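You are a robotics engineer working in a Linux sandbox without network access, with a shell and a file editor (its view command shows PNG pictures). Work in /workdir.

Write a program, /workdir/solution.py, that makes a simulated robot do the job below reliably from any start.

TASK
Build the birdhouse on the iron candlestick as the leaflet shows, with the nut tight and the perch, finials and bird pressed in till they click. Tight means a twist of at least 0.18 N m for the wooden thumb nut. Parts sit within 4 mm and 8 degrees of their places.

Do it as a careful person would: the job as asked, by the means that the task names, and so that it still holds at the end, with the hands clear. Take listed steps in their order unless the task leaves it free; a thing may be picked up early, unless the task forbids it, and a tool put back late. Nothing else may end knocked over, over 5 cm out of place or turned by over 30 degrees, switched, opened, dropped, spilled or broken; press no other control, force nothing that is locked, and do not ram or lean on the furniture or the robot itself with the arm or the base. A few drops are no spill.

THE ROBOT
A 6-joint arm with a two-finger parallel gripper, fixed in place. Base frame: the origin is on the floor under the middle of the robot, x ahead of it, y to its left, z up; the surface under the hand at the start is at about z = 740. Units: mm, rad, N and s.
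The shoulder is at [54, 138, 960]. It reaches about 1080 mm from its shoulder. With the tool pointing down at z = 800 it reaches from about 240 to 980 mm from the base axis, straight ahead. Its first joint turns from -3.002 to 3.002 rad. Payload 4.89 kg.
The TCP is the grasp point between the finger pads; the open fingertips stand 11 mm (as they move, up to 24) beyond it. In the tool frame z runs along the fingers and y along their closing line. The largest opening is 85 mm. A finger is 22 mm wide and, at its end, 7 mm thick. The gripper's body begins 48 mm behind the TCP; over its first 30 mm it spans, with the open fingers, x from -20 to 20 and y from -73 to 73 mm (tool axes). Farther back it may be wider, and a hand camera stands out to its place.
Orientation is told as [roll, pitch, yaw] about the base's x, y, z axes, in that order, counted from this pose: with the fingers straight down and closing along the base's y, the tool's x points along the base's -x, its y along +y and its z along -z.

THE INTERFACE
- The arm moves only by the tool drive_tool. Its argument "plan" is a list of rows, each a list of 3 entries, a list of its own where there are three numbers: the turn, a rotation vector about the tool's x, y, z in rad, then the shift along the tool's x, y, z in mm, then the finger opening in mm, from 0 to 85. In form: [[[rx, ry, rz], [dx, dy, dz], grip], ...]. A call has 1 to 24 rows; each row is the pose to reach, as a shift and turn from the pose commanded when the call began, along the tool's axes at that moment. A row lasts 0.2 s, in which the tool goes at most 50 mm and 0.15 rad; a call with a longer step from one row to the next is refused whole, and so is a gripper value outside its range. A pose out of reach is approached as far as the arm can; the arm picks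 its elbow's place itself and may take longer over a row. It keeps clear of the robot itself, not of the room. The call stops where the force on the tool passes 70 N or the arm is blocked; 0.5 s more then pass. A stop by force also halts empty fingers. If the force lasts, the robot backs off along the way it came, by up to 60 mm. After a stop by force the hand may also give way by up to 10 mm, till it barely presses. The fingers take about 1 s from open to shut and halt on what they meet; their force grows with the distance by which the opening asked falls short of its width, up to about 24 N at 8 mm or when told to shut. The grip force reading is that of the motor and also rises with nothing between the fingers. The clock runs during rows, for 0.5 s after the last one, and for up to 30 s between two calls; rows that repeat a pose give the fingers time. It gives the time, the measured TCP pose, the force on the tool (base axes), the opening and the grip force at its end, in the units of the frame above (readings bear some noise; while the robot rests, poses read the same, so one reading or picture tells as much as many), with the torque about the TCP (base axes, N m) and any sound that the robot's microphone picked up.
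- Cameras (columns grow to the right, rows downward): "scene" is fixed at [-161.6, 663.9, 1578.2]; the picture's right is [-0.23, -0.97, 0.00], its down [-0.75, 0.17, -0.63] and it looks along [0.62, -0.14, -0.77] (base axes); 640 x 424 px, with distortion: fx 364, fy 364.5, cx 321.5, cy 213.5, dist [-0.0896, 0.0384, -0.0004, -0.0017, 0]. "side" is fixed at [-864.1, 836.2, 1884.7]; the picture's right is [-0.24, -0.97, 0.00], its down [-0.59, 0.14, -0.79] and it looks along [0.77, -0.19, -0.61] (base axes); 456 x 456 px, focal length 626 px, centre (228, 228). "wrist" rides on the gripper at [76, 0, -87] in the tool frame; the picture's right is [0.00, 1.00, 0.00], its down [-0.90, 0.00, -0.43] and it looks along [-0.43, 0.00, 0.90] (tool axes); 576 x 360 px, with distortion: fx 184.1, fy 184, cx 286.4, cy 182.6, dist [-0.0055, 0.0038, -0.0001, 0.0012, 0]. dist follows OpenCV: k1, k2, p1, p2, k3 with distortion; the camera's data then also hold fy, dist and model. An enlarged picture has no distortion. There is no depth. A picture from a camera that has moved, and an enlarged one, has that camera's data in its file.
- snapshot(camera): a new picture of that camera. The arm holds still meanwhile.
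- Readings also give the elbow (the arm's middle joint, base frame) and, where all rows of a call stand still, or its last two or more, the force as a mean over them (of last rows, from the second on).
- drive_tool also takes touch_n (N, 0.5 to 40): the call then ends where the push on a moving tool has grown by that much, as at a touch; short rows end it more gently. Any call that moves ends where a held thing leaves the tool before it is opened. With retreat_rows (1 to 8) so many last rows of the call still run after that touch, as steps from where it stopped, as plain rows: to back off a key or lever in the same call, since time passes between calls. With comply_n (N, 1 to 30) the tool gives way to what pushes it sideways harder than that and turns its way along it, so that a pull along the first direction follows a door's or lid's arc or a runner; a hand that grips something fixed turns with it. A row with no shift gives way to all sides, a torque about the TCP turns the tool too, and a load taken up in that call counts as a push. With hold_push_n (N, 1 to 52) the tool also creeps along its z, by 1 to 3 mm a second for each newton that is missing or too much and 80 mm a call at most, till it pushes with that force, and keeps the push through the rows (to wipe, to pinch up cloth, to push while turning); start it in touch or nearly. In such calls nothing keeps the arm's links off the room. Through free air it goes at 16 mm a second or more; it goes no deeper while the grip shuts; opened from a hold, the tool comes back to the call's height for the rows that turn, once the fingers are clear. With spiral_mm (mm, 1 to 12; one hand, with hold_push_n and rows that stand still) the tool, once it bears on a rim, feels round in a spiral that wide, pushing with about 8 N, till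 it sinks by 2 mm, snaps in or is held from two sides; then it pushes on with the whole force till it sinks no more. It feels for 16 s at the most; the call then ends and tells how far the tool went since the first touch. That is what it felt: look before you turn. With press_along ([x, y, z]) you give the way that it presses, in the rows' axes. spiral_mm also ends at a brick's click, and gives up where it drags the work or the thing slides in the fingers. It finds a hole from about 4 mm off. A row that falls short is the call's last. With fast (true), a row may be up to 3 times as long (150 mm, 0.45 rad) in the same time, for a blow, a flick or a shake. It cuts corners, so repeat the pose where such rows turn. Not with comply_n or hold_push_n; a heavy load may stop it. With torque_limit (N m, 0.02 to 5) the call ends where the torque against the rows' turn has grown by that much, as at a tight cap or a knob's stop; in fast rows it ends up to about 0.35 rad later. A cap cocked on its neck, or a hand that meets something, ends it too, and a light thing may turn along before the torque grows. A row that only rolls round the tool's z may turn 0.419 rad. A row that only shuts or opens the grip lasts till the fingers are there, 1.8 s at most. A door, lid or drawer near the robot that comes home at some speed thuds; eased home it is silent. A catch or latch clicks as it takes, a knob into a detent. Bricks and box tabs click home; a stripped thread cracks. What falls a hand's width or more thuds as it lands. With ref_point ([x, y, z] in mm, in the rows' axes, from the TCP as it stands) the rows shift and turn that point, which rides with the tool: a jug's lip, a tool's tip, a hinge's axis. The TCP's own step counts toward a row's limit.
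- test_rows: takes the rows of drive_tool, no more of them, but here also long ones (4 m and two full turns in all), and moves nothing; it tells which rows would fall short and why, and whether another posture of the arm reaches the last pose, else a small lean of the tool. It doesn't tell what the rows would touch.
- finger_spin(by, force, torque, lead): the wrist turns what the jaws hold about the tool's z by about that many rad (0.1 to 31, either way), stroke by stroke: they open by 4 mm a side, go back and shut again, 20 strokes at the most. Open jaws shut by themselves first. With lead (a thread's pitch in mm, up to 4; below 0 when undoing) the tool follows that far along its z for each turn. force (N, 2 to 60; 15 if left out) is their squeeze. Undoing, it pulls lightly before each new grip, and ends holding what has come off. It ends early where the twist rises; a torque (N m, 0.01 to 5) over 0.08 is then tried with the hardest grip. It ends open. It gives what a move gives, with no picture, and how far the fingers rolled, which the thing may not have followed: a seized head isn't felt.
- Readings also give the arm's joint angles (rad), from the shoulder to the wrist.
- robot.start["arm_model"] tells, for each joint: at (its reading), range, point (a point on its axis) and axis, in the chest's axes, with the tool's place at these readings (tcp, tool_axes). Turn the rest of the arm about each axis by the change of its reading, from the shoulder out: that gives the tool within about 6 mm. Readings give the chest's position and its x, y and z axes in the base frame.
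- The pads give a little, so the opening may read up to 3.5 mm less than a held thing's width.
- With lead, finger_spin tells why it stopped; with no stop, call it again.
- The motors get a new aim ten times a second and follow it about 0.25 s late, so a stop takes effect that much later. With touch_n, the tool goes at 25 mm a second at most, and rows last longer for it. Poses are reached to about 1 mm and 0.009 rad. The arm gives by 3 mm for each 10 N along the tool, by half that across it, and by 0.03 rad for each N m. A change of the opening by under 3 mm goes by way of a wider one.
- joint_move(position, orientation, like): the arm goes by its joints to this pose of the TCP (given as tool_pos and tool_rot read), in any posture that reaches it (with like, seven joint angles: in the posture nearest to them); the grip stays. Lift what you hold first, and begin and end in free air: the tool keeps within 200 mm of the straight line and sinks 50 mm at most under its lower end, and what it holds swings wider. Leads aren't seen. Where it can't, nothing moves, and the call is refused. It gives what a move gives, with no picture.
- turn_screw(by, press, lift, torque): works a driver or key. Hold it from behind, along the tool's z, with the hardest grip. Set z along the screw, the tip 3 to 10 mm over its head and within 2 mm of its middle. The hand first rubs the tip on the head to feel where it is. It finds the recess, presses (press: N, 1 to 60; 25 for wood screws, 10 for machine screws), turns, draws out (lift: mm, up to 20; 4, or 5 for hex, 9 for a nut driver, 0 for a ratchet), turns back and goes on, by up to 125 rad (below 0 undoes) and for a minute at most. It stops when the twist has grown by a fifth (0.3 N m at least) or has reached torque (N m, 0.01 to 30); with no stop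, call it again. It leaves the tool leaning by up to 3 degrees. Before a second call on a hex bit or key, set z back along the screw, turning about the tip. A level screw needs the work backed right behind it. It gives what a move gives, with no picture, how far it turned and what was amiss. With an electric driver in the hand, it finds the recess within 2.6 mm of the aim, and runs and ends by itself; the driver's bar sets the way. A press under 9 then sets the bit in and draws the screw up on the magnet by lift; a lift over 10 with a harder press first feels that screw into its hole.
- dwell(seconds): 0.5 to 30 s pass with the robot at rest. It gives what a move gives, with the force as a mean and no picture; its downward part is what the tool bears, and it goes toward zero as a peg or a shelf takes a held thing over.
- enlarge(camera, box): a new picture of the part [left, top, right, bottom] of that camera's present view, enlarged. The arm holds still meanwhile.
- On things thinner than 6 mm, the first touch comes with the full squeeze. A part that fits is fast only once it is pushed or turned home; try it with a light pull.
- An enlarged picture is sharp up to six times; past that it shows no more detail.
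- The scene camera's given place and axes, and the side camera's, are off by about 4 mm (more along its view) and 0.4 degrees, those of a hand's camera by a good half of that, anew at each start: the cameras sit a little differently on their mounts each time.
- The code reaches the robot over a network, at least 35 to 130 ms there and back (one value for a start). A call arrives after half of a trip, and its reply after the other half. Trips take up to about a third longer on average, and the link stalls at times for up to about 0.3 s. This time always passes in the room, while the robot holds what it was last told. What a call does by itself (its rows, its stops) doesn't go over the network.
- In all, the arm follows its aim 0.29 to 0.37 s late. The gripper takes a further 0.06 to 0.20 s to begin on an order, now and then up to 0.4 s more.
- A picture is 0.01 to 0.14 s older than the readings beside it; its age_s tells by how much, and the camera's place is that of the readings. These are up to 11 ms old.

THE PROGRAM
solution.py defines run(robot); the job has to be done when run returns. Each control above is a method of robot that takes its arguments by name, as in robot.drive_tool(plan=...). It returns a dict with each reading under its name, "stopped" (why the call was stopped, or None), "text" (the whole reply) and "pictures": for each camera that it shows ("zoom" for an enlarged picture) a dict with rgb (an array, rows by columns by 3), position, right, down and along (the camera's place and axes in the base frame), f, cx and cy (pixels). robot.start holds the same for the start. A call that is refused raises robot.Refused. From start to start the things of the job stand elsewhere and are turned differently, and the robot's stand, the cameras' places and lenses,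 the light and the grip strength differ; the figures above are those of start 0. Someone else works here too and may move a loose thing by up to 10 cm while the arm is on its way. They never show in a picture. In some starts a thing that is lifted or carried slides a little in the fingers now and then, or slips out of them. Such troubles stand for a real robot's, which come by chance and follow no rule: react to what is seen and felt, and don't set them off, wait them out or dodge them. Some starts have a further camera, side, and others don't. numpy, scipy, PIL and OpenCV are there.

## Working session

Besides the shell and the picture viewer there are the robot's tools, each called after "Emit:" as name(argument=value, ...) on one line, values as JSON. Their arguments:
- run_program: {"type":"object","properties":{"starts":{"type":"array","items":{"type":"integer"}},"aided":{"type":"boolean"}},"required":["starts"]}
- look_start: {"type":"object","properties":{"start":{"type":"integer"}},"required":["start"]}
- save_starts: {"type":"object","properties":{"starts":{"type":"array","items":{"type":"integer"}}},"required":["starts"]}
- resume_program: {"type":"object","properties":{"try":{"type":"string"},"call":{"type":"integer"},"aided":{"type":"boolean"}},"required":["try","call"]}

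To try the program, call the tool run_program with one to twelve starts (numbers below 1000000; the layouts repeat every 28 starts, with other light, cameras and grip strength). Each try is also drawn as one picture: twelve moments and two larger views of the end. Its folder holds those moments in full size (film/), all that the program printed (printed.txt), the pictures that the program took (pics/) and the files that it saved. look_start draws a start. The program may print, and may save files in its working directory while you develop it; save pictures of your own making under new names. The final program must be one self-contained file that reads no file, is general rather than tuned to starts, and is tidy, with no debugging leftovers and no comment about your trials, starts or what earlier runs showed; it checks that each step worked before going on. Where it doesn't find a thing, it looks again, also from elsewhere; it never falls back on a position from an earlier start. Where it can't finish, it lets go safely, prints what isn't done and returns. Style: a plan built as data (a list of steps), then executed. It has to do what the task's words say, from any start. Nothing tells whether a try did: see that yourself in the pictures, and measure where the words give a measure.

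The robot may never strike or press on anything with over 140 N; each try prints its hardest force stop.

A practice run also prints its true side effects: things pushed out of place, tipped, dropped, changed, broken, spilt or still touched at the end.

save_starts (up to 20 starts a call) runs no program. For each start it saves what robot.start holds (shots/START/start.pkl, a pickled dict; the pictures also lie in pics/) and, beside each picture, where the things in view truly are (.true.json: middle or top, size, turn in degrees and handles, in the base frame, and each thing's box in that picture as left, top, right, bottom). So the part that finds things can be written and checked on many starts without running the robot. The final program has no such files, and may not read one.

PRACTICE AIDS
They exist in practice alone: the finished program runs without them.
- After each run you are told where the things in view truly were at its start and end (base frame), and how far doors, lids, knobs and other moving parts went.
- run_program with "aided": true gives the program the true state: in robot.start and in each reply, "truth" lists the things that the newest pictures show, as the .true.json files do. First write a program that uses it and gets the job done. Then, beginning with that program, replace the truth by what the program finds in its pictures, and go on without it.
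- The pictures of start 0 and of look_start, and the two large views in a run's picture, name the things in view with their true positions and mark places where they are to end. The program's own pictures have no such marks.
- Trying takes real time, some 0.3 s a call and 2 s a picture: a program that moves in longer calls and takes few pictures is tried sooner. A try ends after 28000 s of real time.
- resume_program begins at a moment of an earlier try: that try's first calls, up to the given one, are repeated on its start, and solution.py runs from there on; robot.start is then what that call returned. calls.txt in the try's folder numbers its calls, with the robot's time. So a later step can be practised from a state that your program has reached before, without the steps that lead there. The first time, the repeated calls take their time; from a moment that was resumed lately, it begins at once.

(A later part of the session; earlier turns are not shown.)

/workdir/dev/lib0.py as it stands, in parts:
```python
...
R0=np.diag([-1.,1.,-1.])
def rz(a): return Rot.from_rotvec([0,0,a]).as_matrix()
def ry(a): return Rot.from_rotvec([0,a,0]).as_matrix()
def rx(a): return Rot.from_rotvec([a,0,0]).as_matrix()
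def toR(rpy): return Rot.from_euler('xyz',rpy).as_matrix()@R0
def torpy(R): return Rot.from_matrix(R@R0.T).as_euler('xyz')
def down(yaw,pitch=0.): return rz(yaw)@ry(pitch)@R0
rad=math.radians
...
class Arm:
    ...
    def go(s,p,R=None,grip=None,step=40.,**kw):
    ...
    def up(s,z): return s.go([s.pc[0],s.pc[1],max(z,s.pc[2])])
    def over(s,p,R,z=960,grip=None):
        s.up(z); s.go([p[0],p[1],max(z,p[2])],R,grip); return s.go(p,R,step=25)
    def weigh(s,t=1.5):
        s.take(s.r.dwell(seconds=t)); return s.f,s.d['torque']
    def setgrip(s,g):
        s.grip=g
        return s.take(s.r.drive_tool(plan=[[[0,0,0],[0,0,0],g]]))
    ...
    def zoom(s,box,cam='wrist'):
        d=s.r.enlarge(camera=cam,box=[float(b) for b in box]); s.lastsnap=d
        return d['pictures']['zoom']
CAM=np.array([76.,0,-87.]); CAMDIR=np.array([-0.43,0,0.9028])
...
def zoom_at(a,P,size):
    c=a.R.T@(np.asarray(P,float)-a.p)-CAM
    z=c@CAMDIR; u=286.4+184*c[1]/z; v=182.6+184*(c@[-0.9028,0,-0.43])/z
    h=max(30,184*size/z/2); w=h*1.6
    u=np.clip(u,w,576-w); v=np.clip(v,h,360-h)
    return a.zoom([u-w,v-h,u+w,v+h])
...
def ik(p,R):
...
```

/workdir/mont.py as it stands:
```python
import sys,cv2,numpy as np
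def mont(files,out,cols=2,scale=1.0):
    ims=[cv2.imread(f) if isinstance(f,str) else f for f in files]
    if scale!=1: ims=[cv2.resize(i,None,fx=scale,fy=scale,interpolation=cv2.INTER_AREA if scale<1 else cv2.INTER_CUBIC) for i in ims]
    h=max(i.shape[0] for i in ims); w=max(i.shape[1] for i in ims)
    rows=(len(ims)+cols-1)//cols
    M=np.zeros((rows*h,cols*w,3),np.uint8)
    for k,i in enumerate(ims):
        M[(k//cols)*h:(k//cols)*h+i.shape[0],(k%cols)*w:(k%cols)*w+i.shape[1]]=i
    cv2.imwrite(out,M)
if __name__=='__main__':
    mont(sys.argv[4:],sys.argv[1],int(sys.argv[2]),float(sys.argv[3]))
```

```bash
cd /workdir; cat > dev/truths.py <<'E'
import json,glob,numpy as np
def things(s):
    seen={}
    for f in glob.glob(f'/workdir/shots/{s}/pics/*.true.json'):
        for t in json.load(open(f))['things']:
            seen[(t['name'],tuple(t['centre']))]=t
    return list(seen.values())
E
python3 - <<'E'
exec(open('dev/lib0.py').read()); exec(open('dev/truths.py').read())
for s in range(14):
    o=f'{s:2d} '
    for t in things(s):
        if 'gable' not in t['name'] and 'wall' not in t['name']: continue
        c=np.array(t['centre']); y=rad(t['yaw']); ex=np.array([math.cos(y),math.sin(y),0])
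        res=[]
        for phimax in (0,30,50):
          best=99
          for x in (-30,-15,0,15,30) if 'gable' in t['name'] else (-20,0,20):
            top=882-abs(x) if 'gable' in t['name'] else 823
            tip=np.array([c[0],c[1],top-14+12])+x*ex
            for phi in range(-phimax,phimax+1,10):
              for th in range(0,40):
                if th>=best: break
                R=rz(y)@rx(rad(th))@ry(rad(phi))@R0
                if ik(tip-22*R[:,2],R)[1]>2: best=th; break
          res.append(best)
        o+=f"{t['name'][:5]} {res}  "
    print(o)
E
```

```text
 0 plain [0, 0, 0]  front [0, 0, 0]  side  [0, 0, 0]  side  [0, 0, 0]  
 1 plain [18, 17, 17]  front [17, 17, 17]  side  [0, 0, 0]  side  [7, 0, 0]  
 2 plain [0, 0, 0]  front [0, 0, 0]  side  [0, 0, 0]  side  [0, 0, 0]  
 3 plain [13, 13, 13]  front [14, 14, 14]  side  [0, 0, 0]  side  [0, 0, 0]  
 4 plain [0, 0, 0]  front [0, 0, 0]  side  [0, 0, 0]  side  [0, 0, 0]  
 5 plain [15, 2, 0]  front [3, 0, 0]  side  [0, 0, 0]  side  [0, 0, 0]  
 6 plain [16, 13, 13]  front [27, 20, 20]  side  [0, 0, 0]  side  [0, 0, 0]  
 7 plain [26, 20, 20]  front [17, 15, 15]  side  [0, 0, 0]  side  [0, 0, 0]  
 8 plain [18, 3, 0]  front [2, 0, 0]  side  [3, 1, 1]  side  [2, 2, 2]  
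 9 plain [27, 11, 4]  front [10, 0, 0]  side  [0, 0, 0]  side  [0, 0, 0]  
10 plain [9, 8, 8]  front [8, 8, 8]  side  [0, 0, 0]  side  [0, 0, 0]  
11 plain [9, 0, 0]  front [0, 0, 0]  side  [0, 0, 0]  side  [0, 0, 0]  
12 plain [0, 0, 0]  front [0, 0, 0]  side  [0, 0, 0]  side  [0, 0, 0]  
13 plain [16, 0, 0]  front [0, 0, 0]  side  [0, 0, 0]  side  [0, 0, 0]  
```

```bash
cd /workdir; python3 - <<'E'
exec(open('dev/lib0.py').read())
for s in range(14):
    d=pickle.load(open(f'shots/{s}/start.pkl','rb')); w=d['pictures']['wrist']; R=toR(d['tool_rot'])
    print(R.T@(w['position']-d['tool_pos']),np.round(R.T@w['along']*100,2),np.round(R.T@w['right']*100,2),w['f'],w['cx'],w['cy'],w['dist']*100, d['pictures']['scene']['f'],d['pictures']['scene']['rgb'].shape)
E
cat > dev/e1.py <<'E'
def run(robot):
    a=Arm(robot); out={}
    def view(name,P,size,yaw,pitch,dist,off=0,roll=0,zs=975):
        R=rz(rad(yaw))@rx(rad(roll))@ry(rad(pitch))@R0
        dirn=ry(rad(off))@CAMDIR
        p=np.asarray(P,float)-R@(CAM+dirn*dist)
        if ik(p,R)[1]<3: print('skip',name); return
        a.up(min(zs,a.pc[2]+100))
        if abs(ik(p,R)[0][6]-a.q[6])>2.5:
            a.go(a.pc,down(torpy(a.R)[2]-(ik(p,R)[0][6]-a.q[6])/2))
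        a.over(p,R,zs); a.weigh(0.6)
        pic=zoom_at(a,P,size); pic['tool']=(a.p,a.R); pic['w']=a.w
        out.setdefault(name,[]).append(pic)
    for yaw,pitch,off in((48,0,25),(48,-25,5),(-42,-20,10),(138,-20,10)):
        view('pick',[740,335,780],130,yaw,pitch,210,off)
    view('pick',[688,313,780],40,48,-35,190,0)
    for yaw,pitch,off in((48,0,25),(-42,-35,0),(138,-20,10),(48,-30,0)):
        view('roof',[501,308,800],170,yaw,pitch,240,off)
    for yaw,pitch,off in((48,-25,10),(-42,-15,10),(120,-15,10)):
        view('wall',[647,483,790],150,yaw,pitch,240,off)
    for yaw,pitch,off in((61,0,25),(61,-30,0),(-29,-15,10),(151,-15,10)):
        view('cand',[453,491,800],150,yaw,pitch,230,off)
        view('candtop',[453,491,822],55,yaw,pitch,190,off)
    for yaw,pitch,off in((61,0,20),(61,-20,0)):
        view('nut',[498,632,750],50,yaw,pitch,240,off)
    for yaw,pitch,off,roll in((51,0,25,0),(51,-25,0,0),(-39,0,15,0),(141,0,15,0),(-80,-15,10,0),(200,-15,10,0),(51,0,10,25),(51,0,10,-25),(51,20,20,0)):
        view('floor',[267,565,753],200,yaw,pitch,230,off,roll)
    for yaw,pitch,off in((41,-25,10),(131,-10,0),(-30,-10,0),(41,0,25),(190,0,0),(-100,0,0)):
        view('gable',[367,716,820],150,yaw,pitch,250,off,zs=960)
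    view('gable',[320,770,810],220,41,-20,300,10)
    for yaw,pitch,off in((18,0,25),(108,-35,0),(18,-20,0),(60,-30,0)):
        view('tray',[165,700,780],130,yaw,pitch,230,off)
    a.over([420,330,960],down(rad(40)))
    for g in (85,60,40,20,12,6,0):
        a.setgrip(g); a.weigh(0.6)
        for box in([150,150,420,319],):
            pic=a.zoom(box); pic['tool']=(a.p,a.R); pic['w']=a.w; out.setdefault('hand',[]).append(pic)
    pickle.dump(out,open('survey.pkl','wb'))
E
cat dev/lib0.py dev/e1.py > solution.py
```

```text
[ 75.     1.5  -87.69] [-43.02   0.05  90.27] [  0.17 100.     0.02] 184.1 286.4 182.6 [-0.55  0.38 -0.01  0.12  0.  ] 364.0 (424, 640, 3)
[ 75.4   0.7 -87. ] [-43.03   0.06  90.26] [  0.16 100.     0.01] 184.1 286.4 182.6 [-0.55  0.38 -0.01  0.12  0.  ] 448.2 (424, 640, 3)
[ 76.1  -1.  -87.6] [-42.94   0.07  90.31] [ -0.07 100.    -0.1 ] 184.1 286.4 182.6 [-0.55  0.38 -0.01  0.12  0.  ] 448.2 (424, 640, 3)
[ 77.3  -1.  -86.3] [-43.11   0.03  90.23] [  0.03 100.    -0.01] 184.1 286.4 182.6 [-0.55  0.38 -0.01  0.12  0.  ] 445.6 (424, 640, 3)
[ 75.2   1.6 -87.8] [-43.13   0.04  90.22] [  0.15 100.     0.03] 184.1 286.4 182.6 [-0.55  0.38 -0.01  0.12  0.  ] 464.5 (424, 640, 3)
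[ 76.2   0.9 -87.6] [-43.06  -0.08  90.26] [  0.01 100.     0.09] 184.1 286.4 182.6 [-0.55  0.38 -0.01  0.12  0.  ] 517.6 (424, 640, 3)
[ 76.6   0.3 -87.5] [-43.09   0.06  90.24] [  0.16 100.     0.01] 184.1 286.4 182.6 [-0.55  0.38 -0.01  0.12  0.  ] 454.9 (424, 640, 3)
[ 76.9   0.  -87.7] [-43.05  -0.03  90.26] [ -0.11 100.    -0.01] 184.1 286.4 182.6 [-0.55  0.38 -0.01  0.12  0.  ] 517.6 (424, 640, 3)
[ 74.9  -1.3 -87.6] [-42.86   0.11  90.35] [  0.15 100.    -0.04] 184.1 286.4 182.6 [-0.55  0.38 -0.01  0.12  0.  ] 409.8 (424, 640, 3)
[ 77.3   0.1 -87.5] [-43.06  -0.02  90.25] [ -0.05 100.     0.  ] 184.1 286.4 182.6 [-0.55  0.38 -0.01  0.12  0.  ] 461.0 (424, 640, 3)
[ 74.6   1.  -87.7] [-42.95   0.05  90.31] [  0.27 100.     0.07] 184.1 286.4 182.6 [-0.55  0.38 -0.01  0.12  0.  ] 425.1 (424, 640, 3)
[ 76.9  -0.7 -87.6] [-42.93   0.01  90.32] [ -0.07 100.    -0.04] 184.1 286.4 182.6 [-0.55  0.38 -0.01  0.12  0.  ] 455.6 (424, 640, 3)
[ 74.6  -0.4 -87.5] [-43.02  -0.11  90.27] [ -0.07 100.     0.09] 184.1 286.4 182.6 [-0.55  0.38 -0.01  0.12  0.  ] 517.6 (424, 640, 3)
[ 77.1    0.25 -87.5 ] [-43.     0.02  90.28] [ -0.05 100.    -0.05] 184.1 286.4 182.6 [-0.55  0.38 -0.01  0.12  0.  ] 517.6 (424, 640, 3)
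```

Emit:
run_program(starts=[0], aided=true)

```text
start 0: the program ran to its end; ended at 374 s after 286 calls; force stops 0; side effects: none; picture: runs/010_start0/film.png
truly, at the start (base frame, mm): iron candlestick middle [453.0, 491.0, 787.0], turned -29.0 degrees; birdhouse floor middle [267.0, 565.0, 753.0], turned -39.0 degrees; plain back gable middle [273.0, 825.0, 815.0], turned -49.0 degrees; front gable middle [367.0, 716.0, 816.0], turned -49.0 degrees; side wall middle [606.0, 518.0, 784.0], turned -41.0 degrees; side wall middle [688.0, 448.0, 784.0], turned -41.0 degrees; birdhouse roof middle [501.0, 308.0, 786.0], turned -132.0 degrees; fence picket middle [688.0, 313.0, 773.0], turned -42.0 degrees; fence picket middle [722.0, 350.0, 773.0], turned -42.0 degrees; fence picket middle [756.0, 387.0, 773.0], turned -42.0 degrees; fence picket middle [724.0, 281.0, 773.0], turned -42.0 degrees; fence picket middle [757.0, 317.0, 773.0], turned -42.0 degrees; fence picket middle [791.0, 354.0, 773.0], turned -42.0 degrees; wooden thumb nut middle [498.0, 632.0, 749.0], turned -141.0 degrees; pine perch middle [103.0, 710.0, 777.0], turned -72.0 degrees; ridge finial middle [179.0, 735.0, 774.0], turned -72.0 degrees
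truly, at the end (base frame, mm): iron candlestick middle [453.0, 491.0, 787.0], turned -29.0 degrees; birdhouse floor middle [267.0, 565.0, 753.0], turned -39.0 degrees; plain back gable middle [273.0, 825.0, 815.0], turned -49.0 degrees; front gable middle [367.0, 716.0, 816.0], turned -49.0 degrees; side wall middle [606.0, 518.0, 784.0], turned -41.0 degrees; side wall middle [688.0, 448.0, 784.0], turned -41.0 degrees; birdhouse roof middle [501.0, 308.0, 786.0], turned -132.0 degrees; fence picket middle [688.0, 313.0, 773.0], turned -42.0 degrees; fence picket middle [722.0, 350.0, 773.0], turned -42.0 degrees; fence picket middle [756.0, 387.0, 773.0], turned -42.0 degrees; fence picket middle [724.0, 281.0, 773.0], turned -42.0 degrees; fence picket middle [757.0, 317.0, 773.0], turned -42.0 degrees; fence picket middle [791.0, 354.0, 773.0], turned -42.0 degrees; wooden thumb nut middle [498.0, 632.0, 749.0], turned -141.0 degrees; pine perch middle [103.0, 710.0, 777.0], turned -72.0 degrees; ridge finial middle [179.0, 735.0, 774.0], turned -72.0 degrees
```

```bash
cd /workdir; cat > dev/vis0.py <<'E'
from scipy.spatial import ConvexHull
class Pose:
    __slots__=('R','p')
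    def __init__(s,p=(0,0,0),R=None): s.p=np.array(p,float); s.R=np.eye(3) if R is None else np.array(R,float)
    def __matmul__(s,o):
        if isinstance(o,Pose): return Pose(s.R@o.p+s.p,s.R@o.R)
        return np.asarray(o,float)@s.R.T+s.p
    def inv(s): return Pose(-s.R.T@s.p,s.R.T)
    def yaw(s): return math.atan2(s.R[1,0],s.R[0,0])
    def __repr__(s): return f"<{s.p} {np.degrees(Rot.from_matrix(s.R).as_euler('xyz'))}>"
def twist(x): return Pose(x[:3],Rot.from_rotvec(x[3:]).as_matrix())
def flat(x,y,z,yaw): return Pose((x,y,z),rz(yaw))
def box(x0,x1,y0,y1,z0,z1): return np.array([(x,y,z) for x in(x0,x1) for y in(y0,y1) for z in(z0,z1)],float)
def slab(xz,y0,y1): return np.array([(x,y,z) for x,z in xz for y in(y0,y1)],float)
def lathe(rzs,n=24):
    a=np.arange(n)*2*np.pi/n
    return np.concatenate([np.c_[r*np.cos(a),r*np.sin(a),np.full(n,z)] for r,z in rzs])
def rect(x,y,w,d,z): return np.array([(x-w/2,y-d/2,z),(x+w/2,y-d/2,z),(x+w/2,y+d/2,z),(x-w/2,y+d/2,z)],float)
class Model:
    def __init__(s,solids,rims=(),step=2.5):
        s.planes=[]; E=[]
        for pts in solids:
            h=ConvexHull(pts); eq=h.equations
            s.planes.append(np.unique(eq.round(5),axis=0))
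            i,k=np.nonzero(h.neighbors>np.arange(len(eq))[:,None]); j=h.neighbors[i,k]
            keep=(eq[i,:3]*eq[j,:3]).sum(1)<0.99999
            E.append(np.c_[pts[h.simplices[i,(k+1)%3]],pts[h.simplices[i,(k+2)%3]],eq[i,:3],eq[j,:3]][keep])
        for loop,n in rims:
            E.append(np.c_[loop,np.roll(loop,-1,0),np.tile(n,(len(loop),2))])
        E=np.concatenate(E); s.E=E
        L=np.linalg.norm(E[:,3:6]-E[:,:3],axis=1); n=np.maximum(1,np.round(L/step)).astype(int)
        s.e=e=np.repeat(np.arange(len(E)),n); u=(np.arange(len(e))-np.repeat(np.cumsum(n)-n,n)+.5)/n[e]
        s.pts=E[e,:3]+u[:,None]*(E[e,3:6]-E[e,:3]); s.tan=((E[:,3:6]-E[:,:3])/L[:,None])[e]
        s.n1,s.n2=E[e,6:9],E[e,9:12]; c=(s.n1*s.n2).sum(1)
        s.crease=(c<0.8)|(c>0.999999); s.wt=np.minimum(1,(L/n)[e]/step)
        s.solids=solids
    def hides(s,pts,eye,margin=-0.15):
        out=np.zeros(len(pts),bool)
        for pl in s.planes:
            a=pts@pl[:,:3].T+pl[:,3]-margin; b=eye@pl[:,:3].T+pl[:,3]-margin
            with np.errstate(all='ignore'): t=a/(a-b)
            lo=np.where((a>0)&(b<=0),t,0).max(1); hi=np.where((a<=0)&(b>0),t,1).min(1)
            out|=(lo<hi)&~((a>0)&(b>0)).any(1)
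        return out
    def visible(s,eye):
        d=eye-s.pts; f1=(d*s.n1).sum(1)>0; f2=(d*s.n2).sum(1)>0
        i=np.nonzero((f1!=f2)|(s.crease&f1&f2))[0]
        return i[~s.hides(s.pts[i],eye)]
class View:
    def __init__(s,pic,cal=None):
        s.rgb=pic['rgb']; s.img=cv2.GaussianBlur(pic['rgb'].astype(np.float32),(0,0),0.7)
        U,_,V=np.linalg.svd(np.array([pic['right'],pic['down'],pic['along']],float).T)
        s.given=Pose(pic['position'],U@V); s.cal=cal if cal is not None else Pose()
        s.f=np.array([pic['f'],pic.get('fy',pic['f'])]); s.c=np.array([pic['cx'],pic['cy']])+PIXOFF; s.dist=pic.get('dist')
        s.tool=Pose(*pic['tool']) if 'tool' in pic else None; s.w=pic.get('w')
    @property
    def cam(s): return s.given@s.cal
    def pix(s,c):
        z=np.maximum(c[...,2],1); x=c[...,0]/z; y=c[...,1]/z
        if s.dist is not None:
            k1,k2,p1,p2,k3=s.dist; r2=np.minimum(x*x+y*y,4); k=1+r2*(k1+r2*(k2+r2*k3))
            x,y=x*k+2*p1*x*y+p2*(r2+2*x*x), y*k+p1*(r2+2*y*y)+2*p2*x*y
        return np.stack([x,y],-1)*s.f+s.c
    def project(s,P): return s.pix(s.cam.inv()@P)
    def inside(s,uv,m=2):
        h,w=s.img.shape[:2]; return (uv[...,0]>m)&(uv[...,1]>m)&(uv[...,0]<w-1-m)&(uv[...,1]<h-1-m)
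    def sample(s,uv,img=None):
        uv=uv.astype(np.float32)
        return cv2.remap(s.img if img is None else img,uv[...,0],uv[...,1],cv2.INTER_LINEAR,borderMode=cv2.BORDER_REPLICATE)
PIXOFF=0.
def matches(view,model,pose,reach,others=()):
    loc=view.cam.inv()@pose; eye=loc.inv().p
    i=model.visible(eye); c=loc@model.pts[i]; uv=view.pix(c)
    ok=view.inside(uv)&(c[:,2]>20)
    for m,P in others:
        Q=P.inv(); ok&=~m.hides((Q@pose)@model.pts[i],Q@view.cam.p,0.8)
    i,c,uv=i[ok],c[ok],uv[ok]
    if len(i)==0: return None
    t=view.pix(c+model.tan[i]@loc.R.T*.5)-uv; tl=np.linalg.norm(t,axis=1); t/=tl[:,None]+1e-9; n=np.c_[-t[:,1],t[:,0]]
    scale=view.f[0]/c[:,2]; fore=np.minimum(1,2*tl/scale)
    L=int(max(3,reach*np.median(scale)))+2; k=np.arange(-L,L+1)
    grid=uv[:,None]+k[None,:,None]*n[:,None]
    prof=sum(view.sample(grid+o*t[:,None]) for o in(-2,0,2))/3
    g=np.linalg.norm(prof[:,2:]-prof[:,:-2],axis=2)
    mid=g[:,1:-1]; peak=(mid>=g[:,:-2])&(mid>g[:,2:])
    pos=k[2:-2]+np.clip(.5*(g[:,:-2]-g[:,2:])/np.minimum(g[:,:-2]-2*mid+g[:,2:],-1e-6),-.5,.5)
    strength=np.where(peak,mid**2/(mid**2+8**2)*np.sqrt(mid),0)
    best=(strength*np.exp(-2*(pos/L)**2)).argmax(1); r=np.arange(len(i))
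    m=mid[r,best]*peak[r,best]
    return dict(i=i,uv=uv,n=n,d=pos[r,best],w=model.wt[i]*fore*m**2/(m**2+6**2),full=model.wt[i]*fore,scale=scale)
def fit(items,sigma=(20,20,20,.1,.1,.2),reaches=(6,4,3,2,1.5,1,.7,.7),calibrate=False,others=(),rep=False):
    """items: list of [model,pose,views]"""
    n=len(items); prior=[it[1] for it in items]; X=np.zeros(6*n+6); cal0=items[0][2][0].cal
    W=1/np.r_[np.tile(sigma,n),[3,3,3,.01,.01,.01]]**2; eps=np.array([.02]*3+[2e-4]*3)
    for reach in reaches:
        M=[(k,v,matches(v,it[0],it[1],reach,others)) for k,it in enumerate(items) for v in it[2]]
        M=[m for m in M if m[2] is not None]
        for _ in range(3):
            H=np.diag(W); b=-W*X
            for k,v,m in M:
                P=items[k][0].pts[m['i']]
                def res(xo,xc): return ((v.pix((v.given@(cal0@twist(xc) if calibrate else v.cal)).inv()@(prior[k]@twist(xo))@P)-m['uv'])*m['n']).sum(1)-m['d']
                xo=X[6*k:6*k+6]; xc=X[-6:]; r=res(xo,xc); m['r']=r
                J=[(res(xo+e,xc)-r)/e.sum() for e in np.diag(eps)]; idx=list(range(6*k,6*k+6))
                if calibrate: J+=[(res(xo,xc+e)-r)/e.sum() for e in np.diag(eps)]; idx+=list(range(6*n,6*n+6))
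                J=np.array(J); s=np.maximum(.6,reach*m['scale']/4); w=m['w']/(1+(r/s)**2)**2/s**2/4
                H[np.ix_(idx,idx)]+=(J*w)@J.T; b[idx]-=(J*w)@r
            X+=np.linalg.solve(H,b)
        for k,it in enumerate(items):
            it[1]=prior[k]@twist(X[6*k:6*k+6])
            if calibrate:
                for v in it[2]: v.cal=cal0@twist(X[-6:])
    if rep:
        for k,v,m in M:
            ok=abs(m['r'])<1.5
            print(k,'n',len(ok),'q %.2f rms %.2f scale %.1f'%((m['w']*ok).sum()/m['full'].sum(),np.sqrt(np.average(m['r'][ok]**2,weights=m['w'][ok])),np.median(m['scale'])))
    return M
def overlay(view,things,s=2,others=()):
    im=cv2.resize(view.rgb[...,::-1],None,fx=s,fy=s,interpolation=cv2.INTER_CUBIC)
    for model,pose in things:
        m=matches(view,model,pose,1,others)
        if m is None: continue
        for uv in m['uv']: cv2.circle(im,tuple(np.round(((uv+.5)*s-.5)*16).astype(int)),16,(0,255,255),-1,cv2.LINE_AA,4)
    return im
def ortho(view,pose,x0,x1,y0,y1,res=8,grid=10,gain=1):
    xs=np.arange(x0,x1,1/res); ys=np.arange(y1,y0,-1/res)
    X,Y=np.meshgrid(xs,ys); im=view.sample(view.project(pose@np.stack([X,Y,0*X],-1)),view.rgb)[...,::-1].copy()
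    im=np.clip(im*float(gain),0,255).astype(np.uint8); ov=im.copy()
    for x in range(math.ceil(x0/grid)*grid,int(x1),grid):
        u=int(round((x-x0)*res)); cv2.line(ov,(u,0),(u,im.shape[0]),(255,255,0),1); cv2.putText(im,str(x),(u+2,12),0,.4,(255,255,255),1); cv2.putText(ov,str(x),(u+2,12),0,.4,(255,255,255),1)
    for y in range(math.ceil(y0/grid)*grid,int(y1),grid):
        u=int(round((y1-y)*res)); cv2.line(ov,(0,u),(im.shape[1],u),(255,255,0),1); cv2.putText(im,str(y),(2,u-2),0,.4,(255,255,255),1); cv2.putText(ov,str(y),(2,u-2),0,.4,(255,255,255),1)
    return cv2.addWeighted(im,.7,ov,.3,0)
E
cat > dev/h.py <<'E'
import sys; sys.path.insert(0,'/workdir')
exec(open('/workdir/dev/lib0.py').read()); exec(open('/workdir/dev/vis0.py').read())
from mont import mont
S=pickle.load(open('/workdir/runs/010_start0/survey.pkl','rb'))
E
python3 - <<'E'
exec(open('dev/h.py').read())
print({k:len(v) for k,v in S.items()}); print(open('runs/010_start0/printed.txt').read())
for p in S['floor']:
    v=View(p); print(v.tool.inv()@v.given, p['f'],p['cx'],p['cy'])
v=View(S['floor'][0])
cv2.imwrite('/tmp/m.png',ortho(v,flat(267,565,752,rad(-39)),-85,85,-90,90,6))
E
```

```text
{'pick': 5, 'roof': 4, 'wall': 3, 'cand': 4, 'candtop': 4, 'nut': 2, 'floor': 9, 'gable': 7, 'tray': 4, 'hand': 7}

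<[ 73.87   0.76 -87.75] [-25.51  -0.02  89.89]> 371.7 287.3 353.0
<[ 74.35   0.11 -87.04] [-25.6    0.15  89.88]> 415.5 289.7 179.3
<[ 76.     1.43 -87.6 ] [-25.48   0.06  89.93]> 396.6 288.1 284.4
<[ 75.19  -1.25 -87.73] [-25.51  -0.04  89.76]> 399.7 290.0 284.5
<[ 76.7    0.79 -87.87] [-25.47   0.07  89.83]> 405.1 290.3 248.5
<[ 76.53  -1.02 -87.82] [-25.42  -0.03  89.87]> 402.6 290.5 251.7
<[ 74.14   0.45 -87.52] [-25.43  -0.03  89.88]> 406.6 292.1 250.9
<[ 74.31  -0.06 -87.52] [-25.63   0.03  89.93]> 401.8 289.5 250.0
<[ 74.65   0.4  -88.27] [-25.56  -0.05  89.89]> 388.0 288.2 318.9
```

View /tmp/m.png

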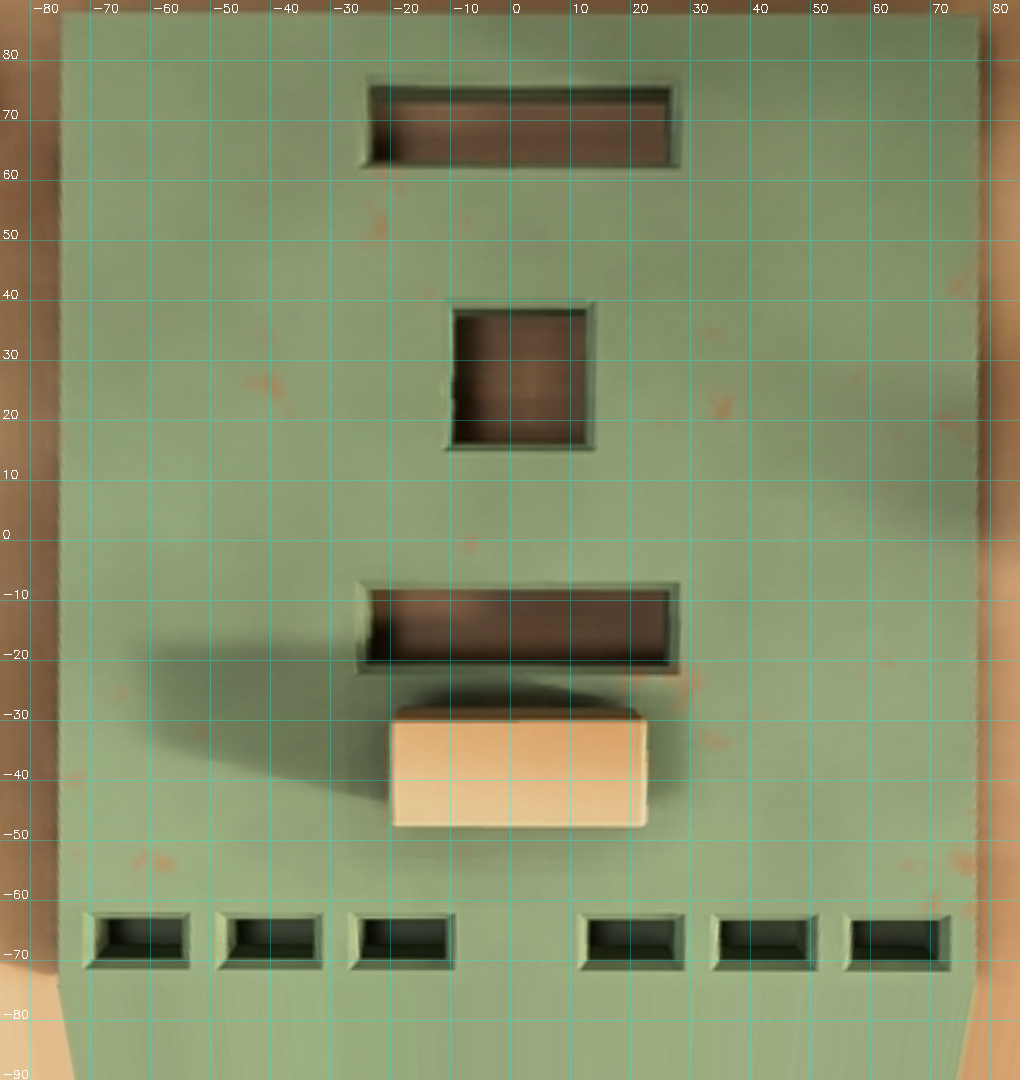

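```bash
cd /workdir; cat > dev/t1.py <<'E'
exec(open('dev/h.py').read())
UP=np.array([0,0,1.])
PX=(-63.5,-41.5,-19.5,19.5,41.5,63.5)
FLOOR=Model([box(-76,76,-105,60,-12,0),box(-20,20,-71,-55,0,15)],
  [(rect(0,0,25,25,0),UP),(rect(0,42,53.6,15.4,0),UP),(rect(0,-42,53.6,15.4,0),UP)]+[(rect(x,-94,17.6,9.3,0),UP) for x in PX])
th=rad(25.5)
MOUNT=Pose((75.6,0,-87.5),np.array([[0,1,0],[-math.cos(th),0,-math.sin(th)],[-math.sin(th),0,math.cos(th)]]).T)
for PIXOFF in (0,-.5):
  for mode in('given','tool'):
    V=[View(p) for p in S['floor']]
    if mode=='tool':
        for v in V: v.given=v.tool@MOUNT
    it=[FLOOR,flat(267,565,752,rad(-39))@Pose((1,25,0)),V]
    M=fit([it],calibrate=True,rep=False); M=fit([it],calibrate=True,reaches=(2,1.5,1,1),rep=True)
    print(PIXOFF,mode,it[1],'cal',V[0].cal)
    for v in V[:0]:
        i2=[FLOOR,it[1],[v]]; fit([i2],sigma=(5,5,.01,1e-4,1e-4,.1),reaches=(1,1)); print('   ',it[1].inv()@i2[1])
mont([overlay(v,[(FLOOR,it[1])],1) for v in V],'/tmp/m.png',3)
E
python3 dev/t1.py
```

```text
0 n 541 q 0.73 rms 0.40 scale 1.9
0 n 660 q 0.70 rms 0.68 scale 2.1
0 n 618 q 0.50 rms 0.53 scale 1.8
0 n 618 q 0.43 rms 1.03 scale 1.8
0 n 648 q 0.58 rms 0.53 scale 1.7
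0 n 636 q 0.32 rms 0.74 scale 1.7
0 n 694 q 0.74 rms 0.63 scale 1.9
0 n 694 q 0.71 rms 0.54 scale 1.9
0 n 606 q 0.88 rms 0.53 scale 1.8
0 given <[282.89 583.77 753.42] [  0.32   0.11 -38.72]> cal <[ 0.26 -3.76 -1.96] [-0.37  0.25 -0.33]>
0 n 542 q 0.71 rms 0.57 scale 1.9
0 n 660 q 0.59 rms 0.87 scale 2.1
0 n 618 q 0.46 rms 0.72 scale 1.8
0 n 618 q 0.48 rms 0.70 scale 1.8
0 n 645 q 0.28 rms 0.82 scale 1.7
0 n 627 q 0.23 rms 0.76 scale 1.7
0 n 694 q 0.77 rms 0.59 scale 1.9
0 n 694 q 0.67 rms 0.58 scale 1.9
0 n 606 q 0.82 rms 0.71 scale 1.8
0 tool <[284.49 582.67 753.05] [  0.2   -1.14 -39.06]> cal <[ 2.06 -1.39 -0.97] [-0.16 -0.56 -0.49]>
0 n 541 q 0.73 rms 0.42 scale 1.9
0 n 660 q 0.68 rms 0.71 scale 2.1
0 n 618 q 0.41 rms 0.58 scale 1.8
0 n 618 q 0.49 rms 0.84 scale 1.8
0 n 648 q 0.49 rms 0.94 scale 1.7
0 n 635 q 0.32 rms 0.67 scale 1.7
0 n 694 q 0.75 rms 0.63 scale 1.9
0 n 694 q 0.71 rms 0.63 scale 1.9
0 n 606 q 0.88 rms 0.58 scale 1.8
-0.5 given <[283.31 583.77 753.37] [  0.23  -0.   -38.71]> cal <[ 0.12 -3.6  -1.77] [-0.33  0.15 -0.39]>
0 n 542 q 0.72 rms 0.45 scale 1.9
0 n 660 q 0.61 rms 0.82 scale 2.1
0 n 618 q 0.24 rms 0.89 scale 1.8
0 n 618 q 0.30 rms 0.72 scale 1.8
0 n 642 q 0.50 rms 0.58 scale 1.7
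0 n 626 q 0.24 rms 0.87 scale 1.7
0 n 694 q 0.77 rms 0.56 scale 1.9
0 n 694 q 0.69 rms 0.70 scale 1.9
0 n 606 q 0.72 rms 0.71 scale 1.8
-0.5 tool <[284.53 583.47 753.07] [  0.23  -0.43 -39.16]> cal <[ 0.75 -2.28 -0.94] [-0.46 -0.21 -0.19]>
```

View /tmp/m.png

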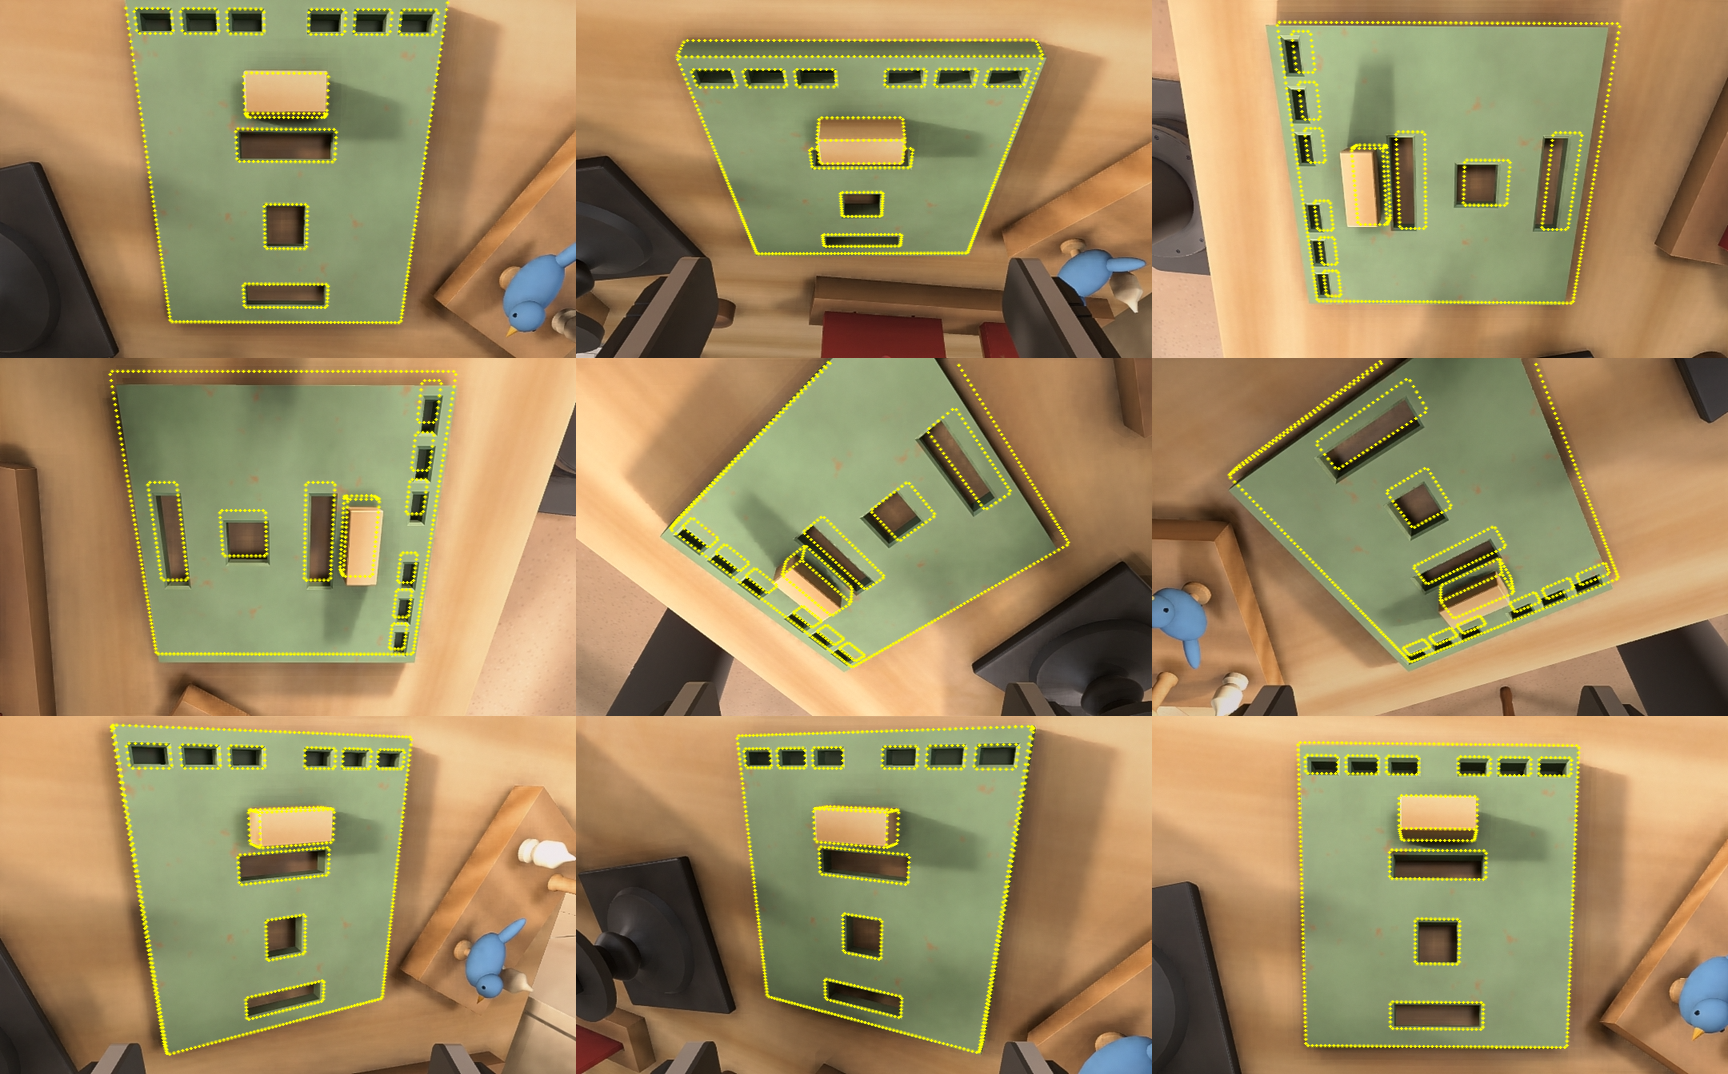

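```bash
cd /workdir; cat > dev/t1.py <<'E'
exec(open('dev/h.py').read())
from scipy.optimize import least_squares
UP=np.array([0,0,1.])
PX=(-63.5,-41.5,-19.5,19.5,41.5,63.5)
FLOOR=Model([box(-76,76,-105,60,-12,0),box(-20,20,-71,-55,0,15)],
  [(rect(0,0,25,25,0),UP),(rect(0,42,53.6,15.4,0),UP),(rect(0,-42,53.6,15.4,0),UP)]+[(rect(x,-94,17.6,9.3,0),UP) for x in PX])
th=rad(25.5)
MOUNT=Pose((75.6,0,-87.5),np.array([[0,1,0],[-math.cos(th),0,-math.sin(th)],[-math.sin(th),0,math.cos(th)]]).T)
P0=flat(267,565,752,rad(-39))@Pose((0,22.5,0))
for PIXOFF in (0,-.5):
  for mode in('given','tool'):
    V=[View(p) for p in S['floor']]
    if mode=='tool':
        for v in V: v.given=v.tool@MOUNT
    L=[]
    for v in V:
        it=[FLOOR,P0,[v]]; fit([it],sigma=(10,10,5,.01,.01,.03),reaches=(14,12,10,8,6,4,3,2,1.5,1,1)); L.append(v.cam.inv()@it[1])
        if PIXOFF==0 and mode=='given': print(P0.inv()@it[1])
    C=FLOOR.solids[0]
    sol=least_squares(lambda x: np.concatenate([((v.given@twist(x[:6])@l)@C-(P0@twist(x[6:]))@C).ravel() for v,l in zip(V,L)]),np.zeros(12))
    for v in V: v.cal=twist(sol.x[:6])
    it=[FLOOR,P0@twist(sol.x[6:]),V]
    print('pre',V[0].cal,np.std(sol.fun))
    M=fit([it],calibrate=True,reaches=(2,1.5,1,1,1),rep=False)
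    print(PIXOFF,mode,P0.inv()@it[1],'cal',V[0].cal, 'rms',np.sqrt(np.mean(np.minimum(np.concatenate([m[2]['r'] for m in M])**2,2))))
    for v in V:
        i2=[FLOOR,it[1],[v]]; fit([i2],sigma=(5,5,5,1e-4,1e-4,.1),reaches=(1,1)); print('   ',it[1].inv()@i2[1])
E
python3 dev/t1.py
```

```text
<[1.4  4.81 1.38] [ 0.12 -0.01 -0.14]>
<[ 0.51 -1.42  4.83] [1.32 0.31 0.4 ]>
<[ 3.43 -0.82  1.35] [ 0.23  0.26 -0.18]>
<[-4.31  2.45  1.42] [ 0.33 -0.18 -0.14]>
<[ 1.26 -2.36  2.41] [ 0.2   0.36 -0.2 ]>
<[-3.48 -1.02  2.57] [ 0.29 -0.11 -0.18]>
<[1.42 4.56 0.17] [-0.01  0.04 -0.11]>
<[2.03 4.96 1.46] [ 0.6   0.06 -0.13]>
<[1.43 4.55 0.22] [ 0.29 -0.13 -0.11]>
pre <[ 1.42 -3.95  1.26] [ 0.16  0.08 -0.11]> 1.045729832306496
0 given <[-0.29  0.92  0.9 ] [ 0.25  0.01 -0.17]> cal <[ 1.41 -3.9  -1.19] [-0.08  0.06  0.02]> rms 0.7986610432566046
    <[-0.    0.14 -0.1 ] [-0.    0.    0.04]>
    <[-0.18  0.48 -0.05] [-0.    0.    0.03]>
    <[-0.05 -0.04 -0.1 ] [ 0.  0. -0.]>
    <[-0.23 -0.13 -0.08] [ 0.   -0.    0.03]>
    <[-0.06  0.21 -0.01] [-0.    0.    0.06]>
    <[0.09 0.16 0.17] [-0.   -0.   -0.04]>
    <[-0.11 -0.13 -0.48] [-0.    0.    0.02]>
    <[0.01 0.37 0.02] [-0.   -0.    0.04]>
    <[ 0.1  -0.02 -0.01] [ 0.   -0.    0.03]>
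pre <[ 1.36 -3.88 -1.46] [-0.09  0.16 -0.14]> 0.29380404035982605
0 tool <[ 0.1  -0.58  0.47] [ 0.03  0.01 -0.36]> cal <[ 1.89 -4.14 -1.12] [-0.1  -0.02  0.08]> rms 0.7573861150578723
    <[ 0.12 -0.14 -0.16] [0.   0.   0.02]>
    <[ 0.15 -0.01  0.04] [-0.   -0.   -0.02]>
    <[-0.02  0.01  0.01] [0.   0.   0.03]>
    <[ 0.02  0.02 -0.1 ] [ 0.   -0.   -0.08]>
    <[-0.09  0.15  0.02] [ 0.    0.   -0.05]>
    <[0.14 0.03 0.34] [ 0.   -0.   -0.03]>
    <[-0.1   0.08 -0.22] [0. 0. 0.]>
    <[-0.23  0.01  0.22] [-0.   -0.    0.02]>
    <[-0.15 -0.03 -0.19] [ 0.   -0.    0.03]>
pre <[ 1.25 -4.06  1.35] [ 0.2   0.06 -0.15]> 1.0485875399181697
-0.5 given <[-0.31  0.93  0.93] [ 0.23  0.01 -0.15]> cal <[ 1.34 -3.99 -1.14] [-0.03  0.02  0.01]> rms 0.7907570467516879
    <[ 0.    0.13 -0.03] [-0.   -0.    0.03]>
    <[-0.22  0.37  0.02] [-0.    0.    0.02]>
    <[-0.05 -0.04 -0.1 ] [ 0.    0.   -0.01]>
    <[-0.22 -0.13 -0.07] [ 0.   -0.    0.02]>
    <[-0.05  0.2  -0.03] [-0.    0.    0.05]>
    <[0.1  0.17 0.17] [-0.   -0.   -0.03]>
    <[-0.06 -0.15 -0.42] [-0.  0.  0.]>
    <[ 0.02  0.36 -0.  ] [-0.   -0.    0.03]>
    <[ 0.11 -0.02 -0.  ] [ 0.   -0.    0.02]>
pre <[ 1.18 -3.99 -1.38] [-0.05  0.14 -0.18]> 0.2938894058868799
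-0.5 tool <[ 0.09 -0.57  0.43] [ 0.02  0.   -0.35]> cal <[ 1.73 -4.27 -0.97] [-0.05 -0.05  0.07]> rms 0.7556314936567897
    <[ 0.12 -0.13 -0.12] [ 0.   -0.    0.02]>
    <[0.16 0.02 0.02] [-0.    0.   -0.03]>
    <[-0.01  0.   -0.01] [0.   0.   0.03]>
    <[ 0.02  0.03 -0.12] [ 0.   -0.   -0.08]>
    <[-0.08  0.11 -0.02] [ 0.    0.   -0.05]>
    <[0.12 0.02 0.34] [ 0.   -0.   -0.03]>
    <[-0.08  0.08 -0.18] [ 0.    0.   -0.01]>
    <[-0.17  0.01  0.17] [ 0.   -0.    0.02]>
    <[-0.15 -0.05 -0.19] [ 0.   -0.    0.03]>
```

```bash
cd /workdir; cat >> dev/h.py <<'E'
UP=np.array([0,0,1.])
th=rad(25.5)
MOUNT=Pose((75.6,0,-87.5),np.array([[0,1,0],[-math.cos(th),0,-math.sin(th)],[-math.sin(th),0,math.cos(th)]]).T)
PIXOFF=-.5
CAL=Pose((1.73,-4.27,-0.97),Rot.from_euler('xyz',[-.05,-.05,.07],degrees=True).as_matrix())
def mk(p):
    v=View(p,CAL); v.given=v.tool@MOUNT; return v
XZ=Pose((0,0,0),rx(rad(90)))
YZ=Pose((0,0,0),rz(rad(90))@rx(rad(90)))
E
python3 - <<'E'
exec(open('dev/h.py').read())
V=[mk(p) for p in S['gable']]
G=flat(367,716,760,rad(-49))
a=ortho(V[0],G@Pose((0,-8.5,0))@XZ,-65,65,-5,130,6)
mont([a,cv2.resize(V[4].rgb[...,::-1],None,fx=1.4,fy=1.4),cv2.resize(V[5].rgb[...,::-1],None,fx=1.4,fy=1.4),cv2.resize(V[3].rgb[...,::-1],None,fx=1.4,fy=1.4)],'/tmp/m.png',2)
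E
```

```text
(no output)
```

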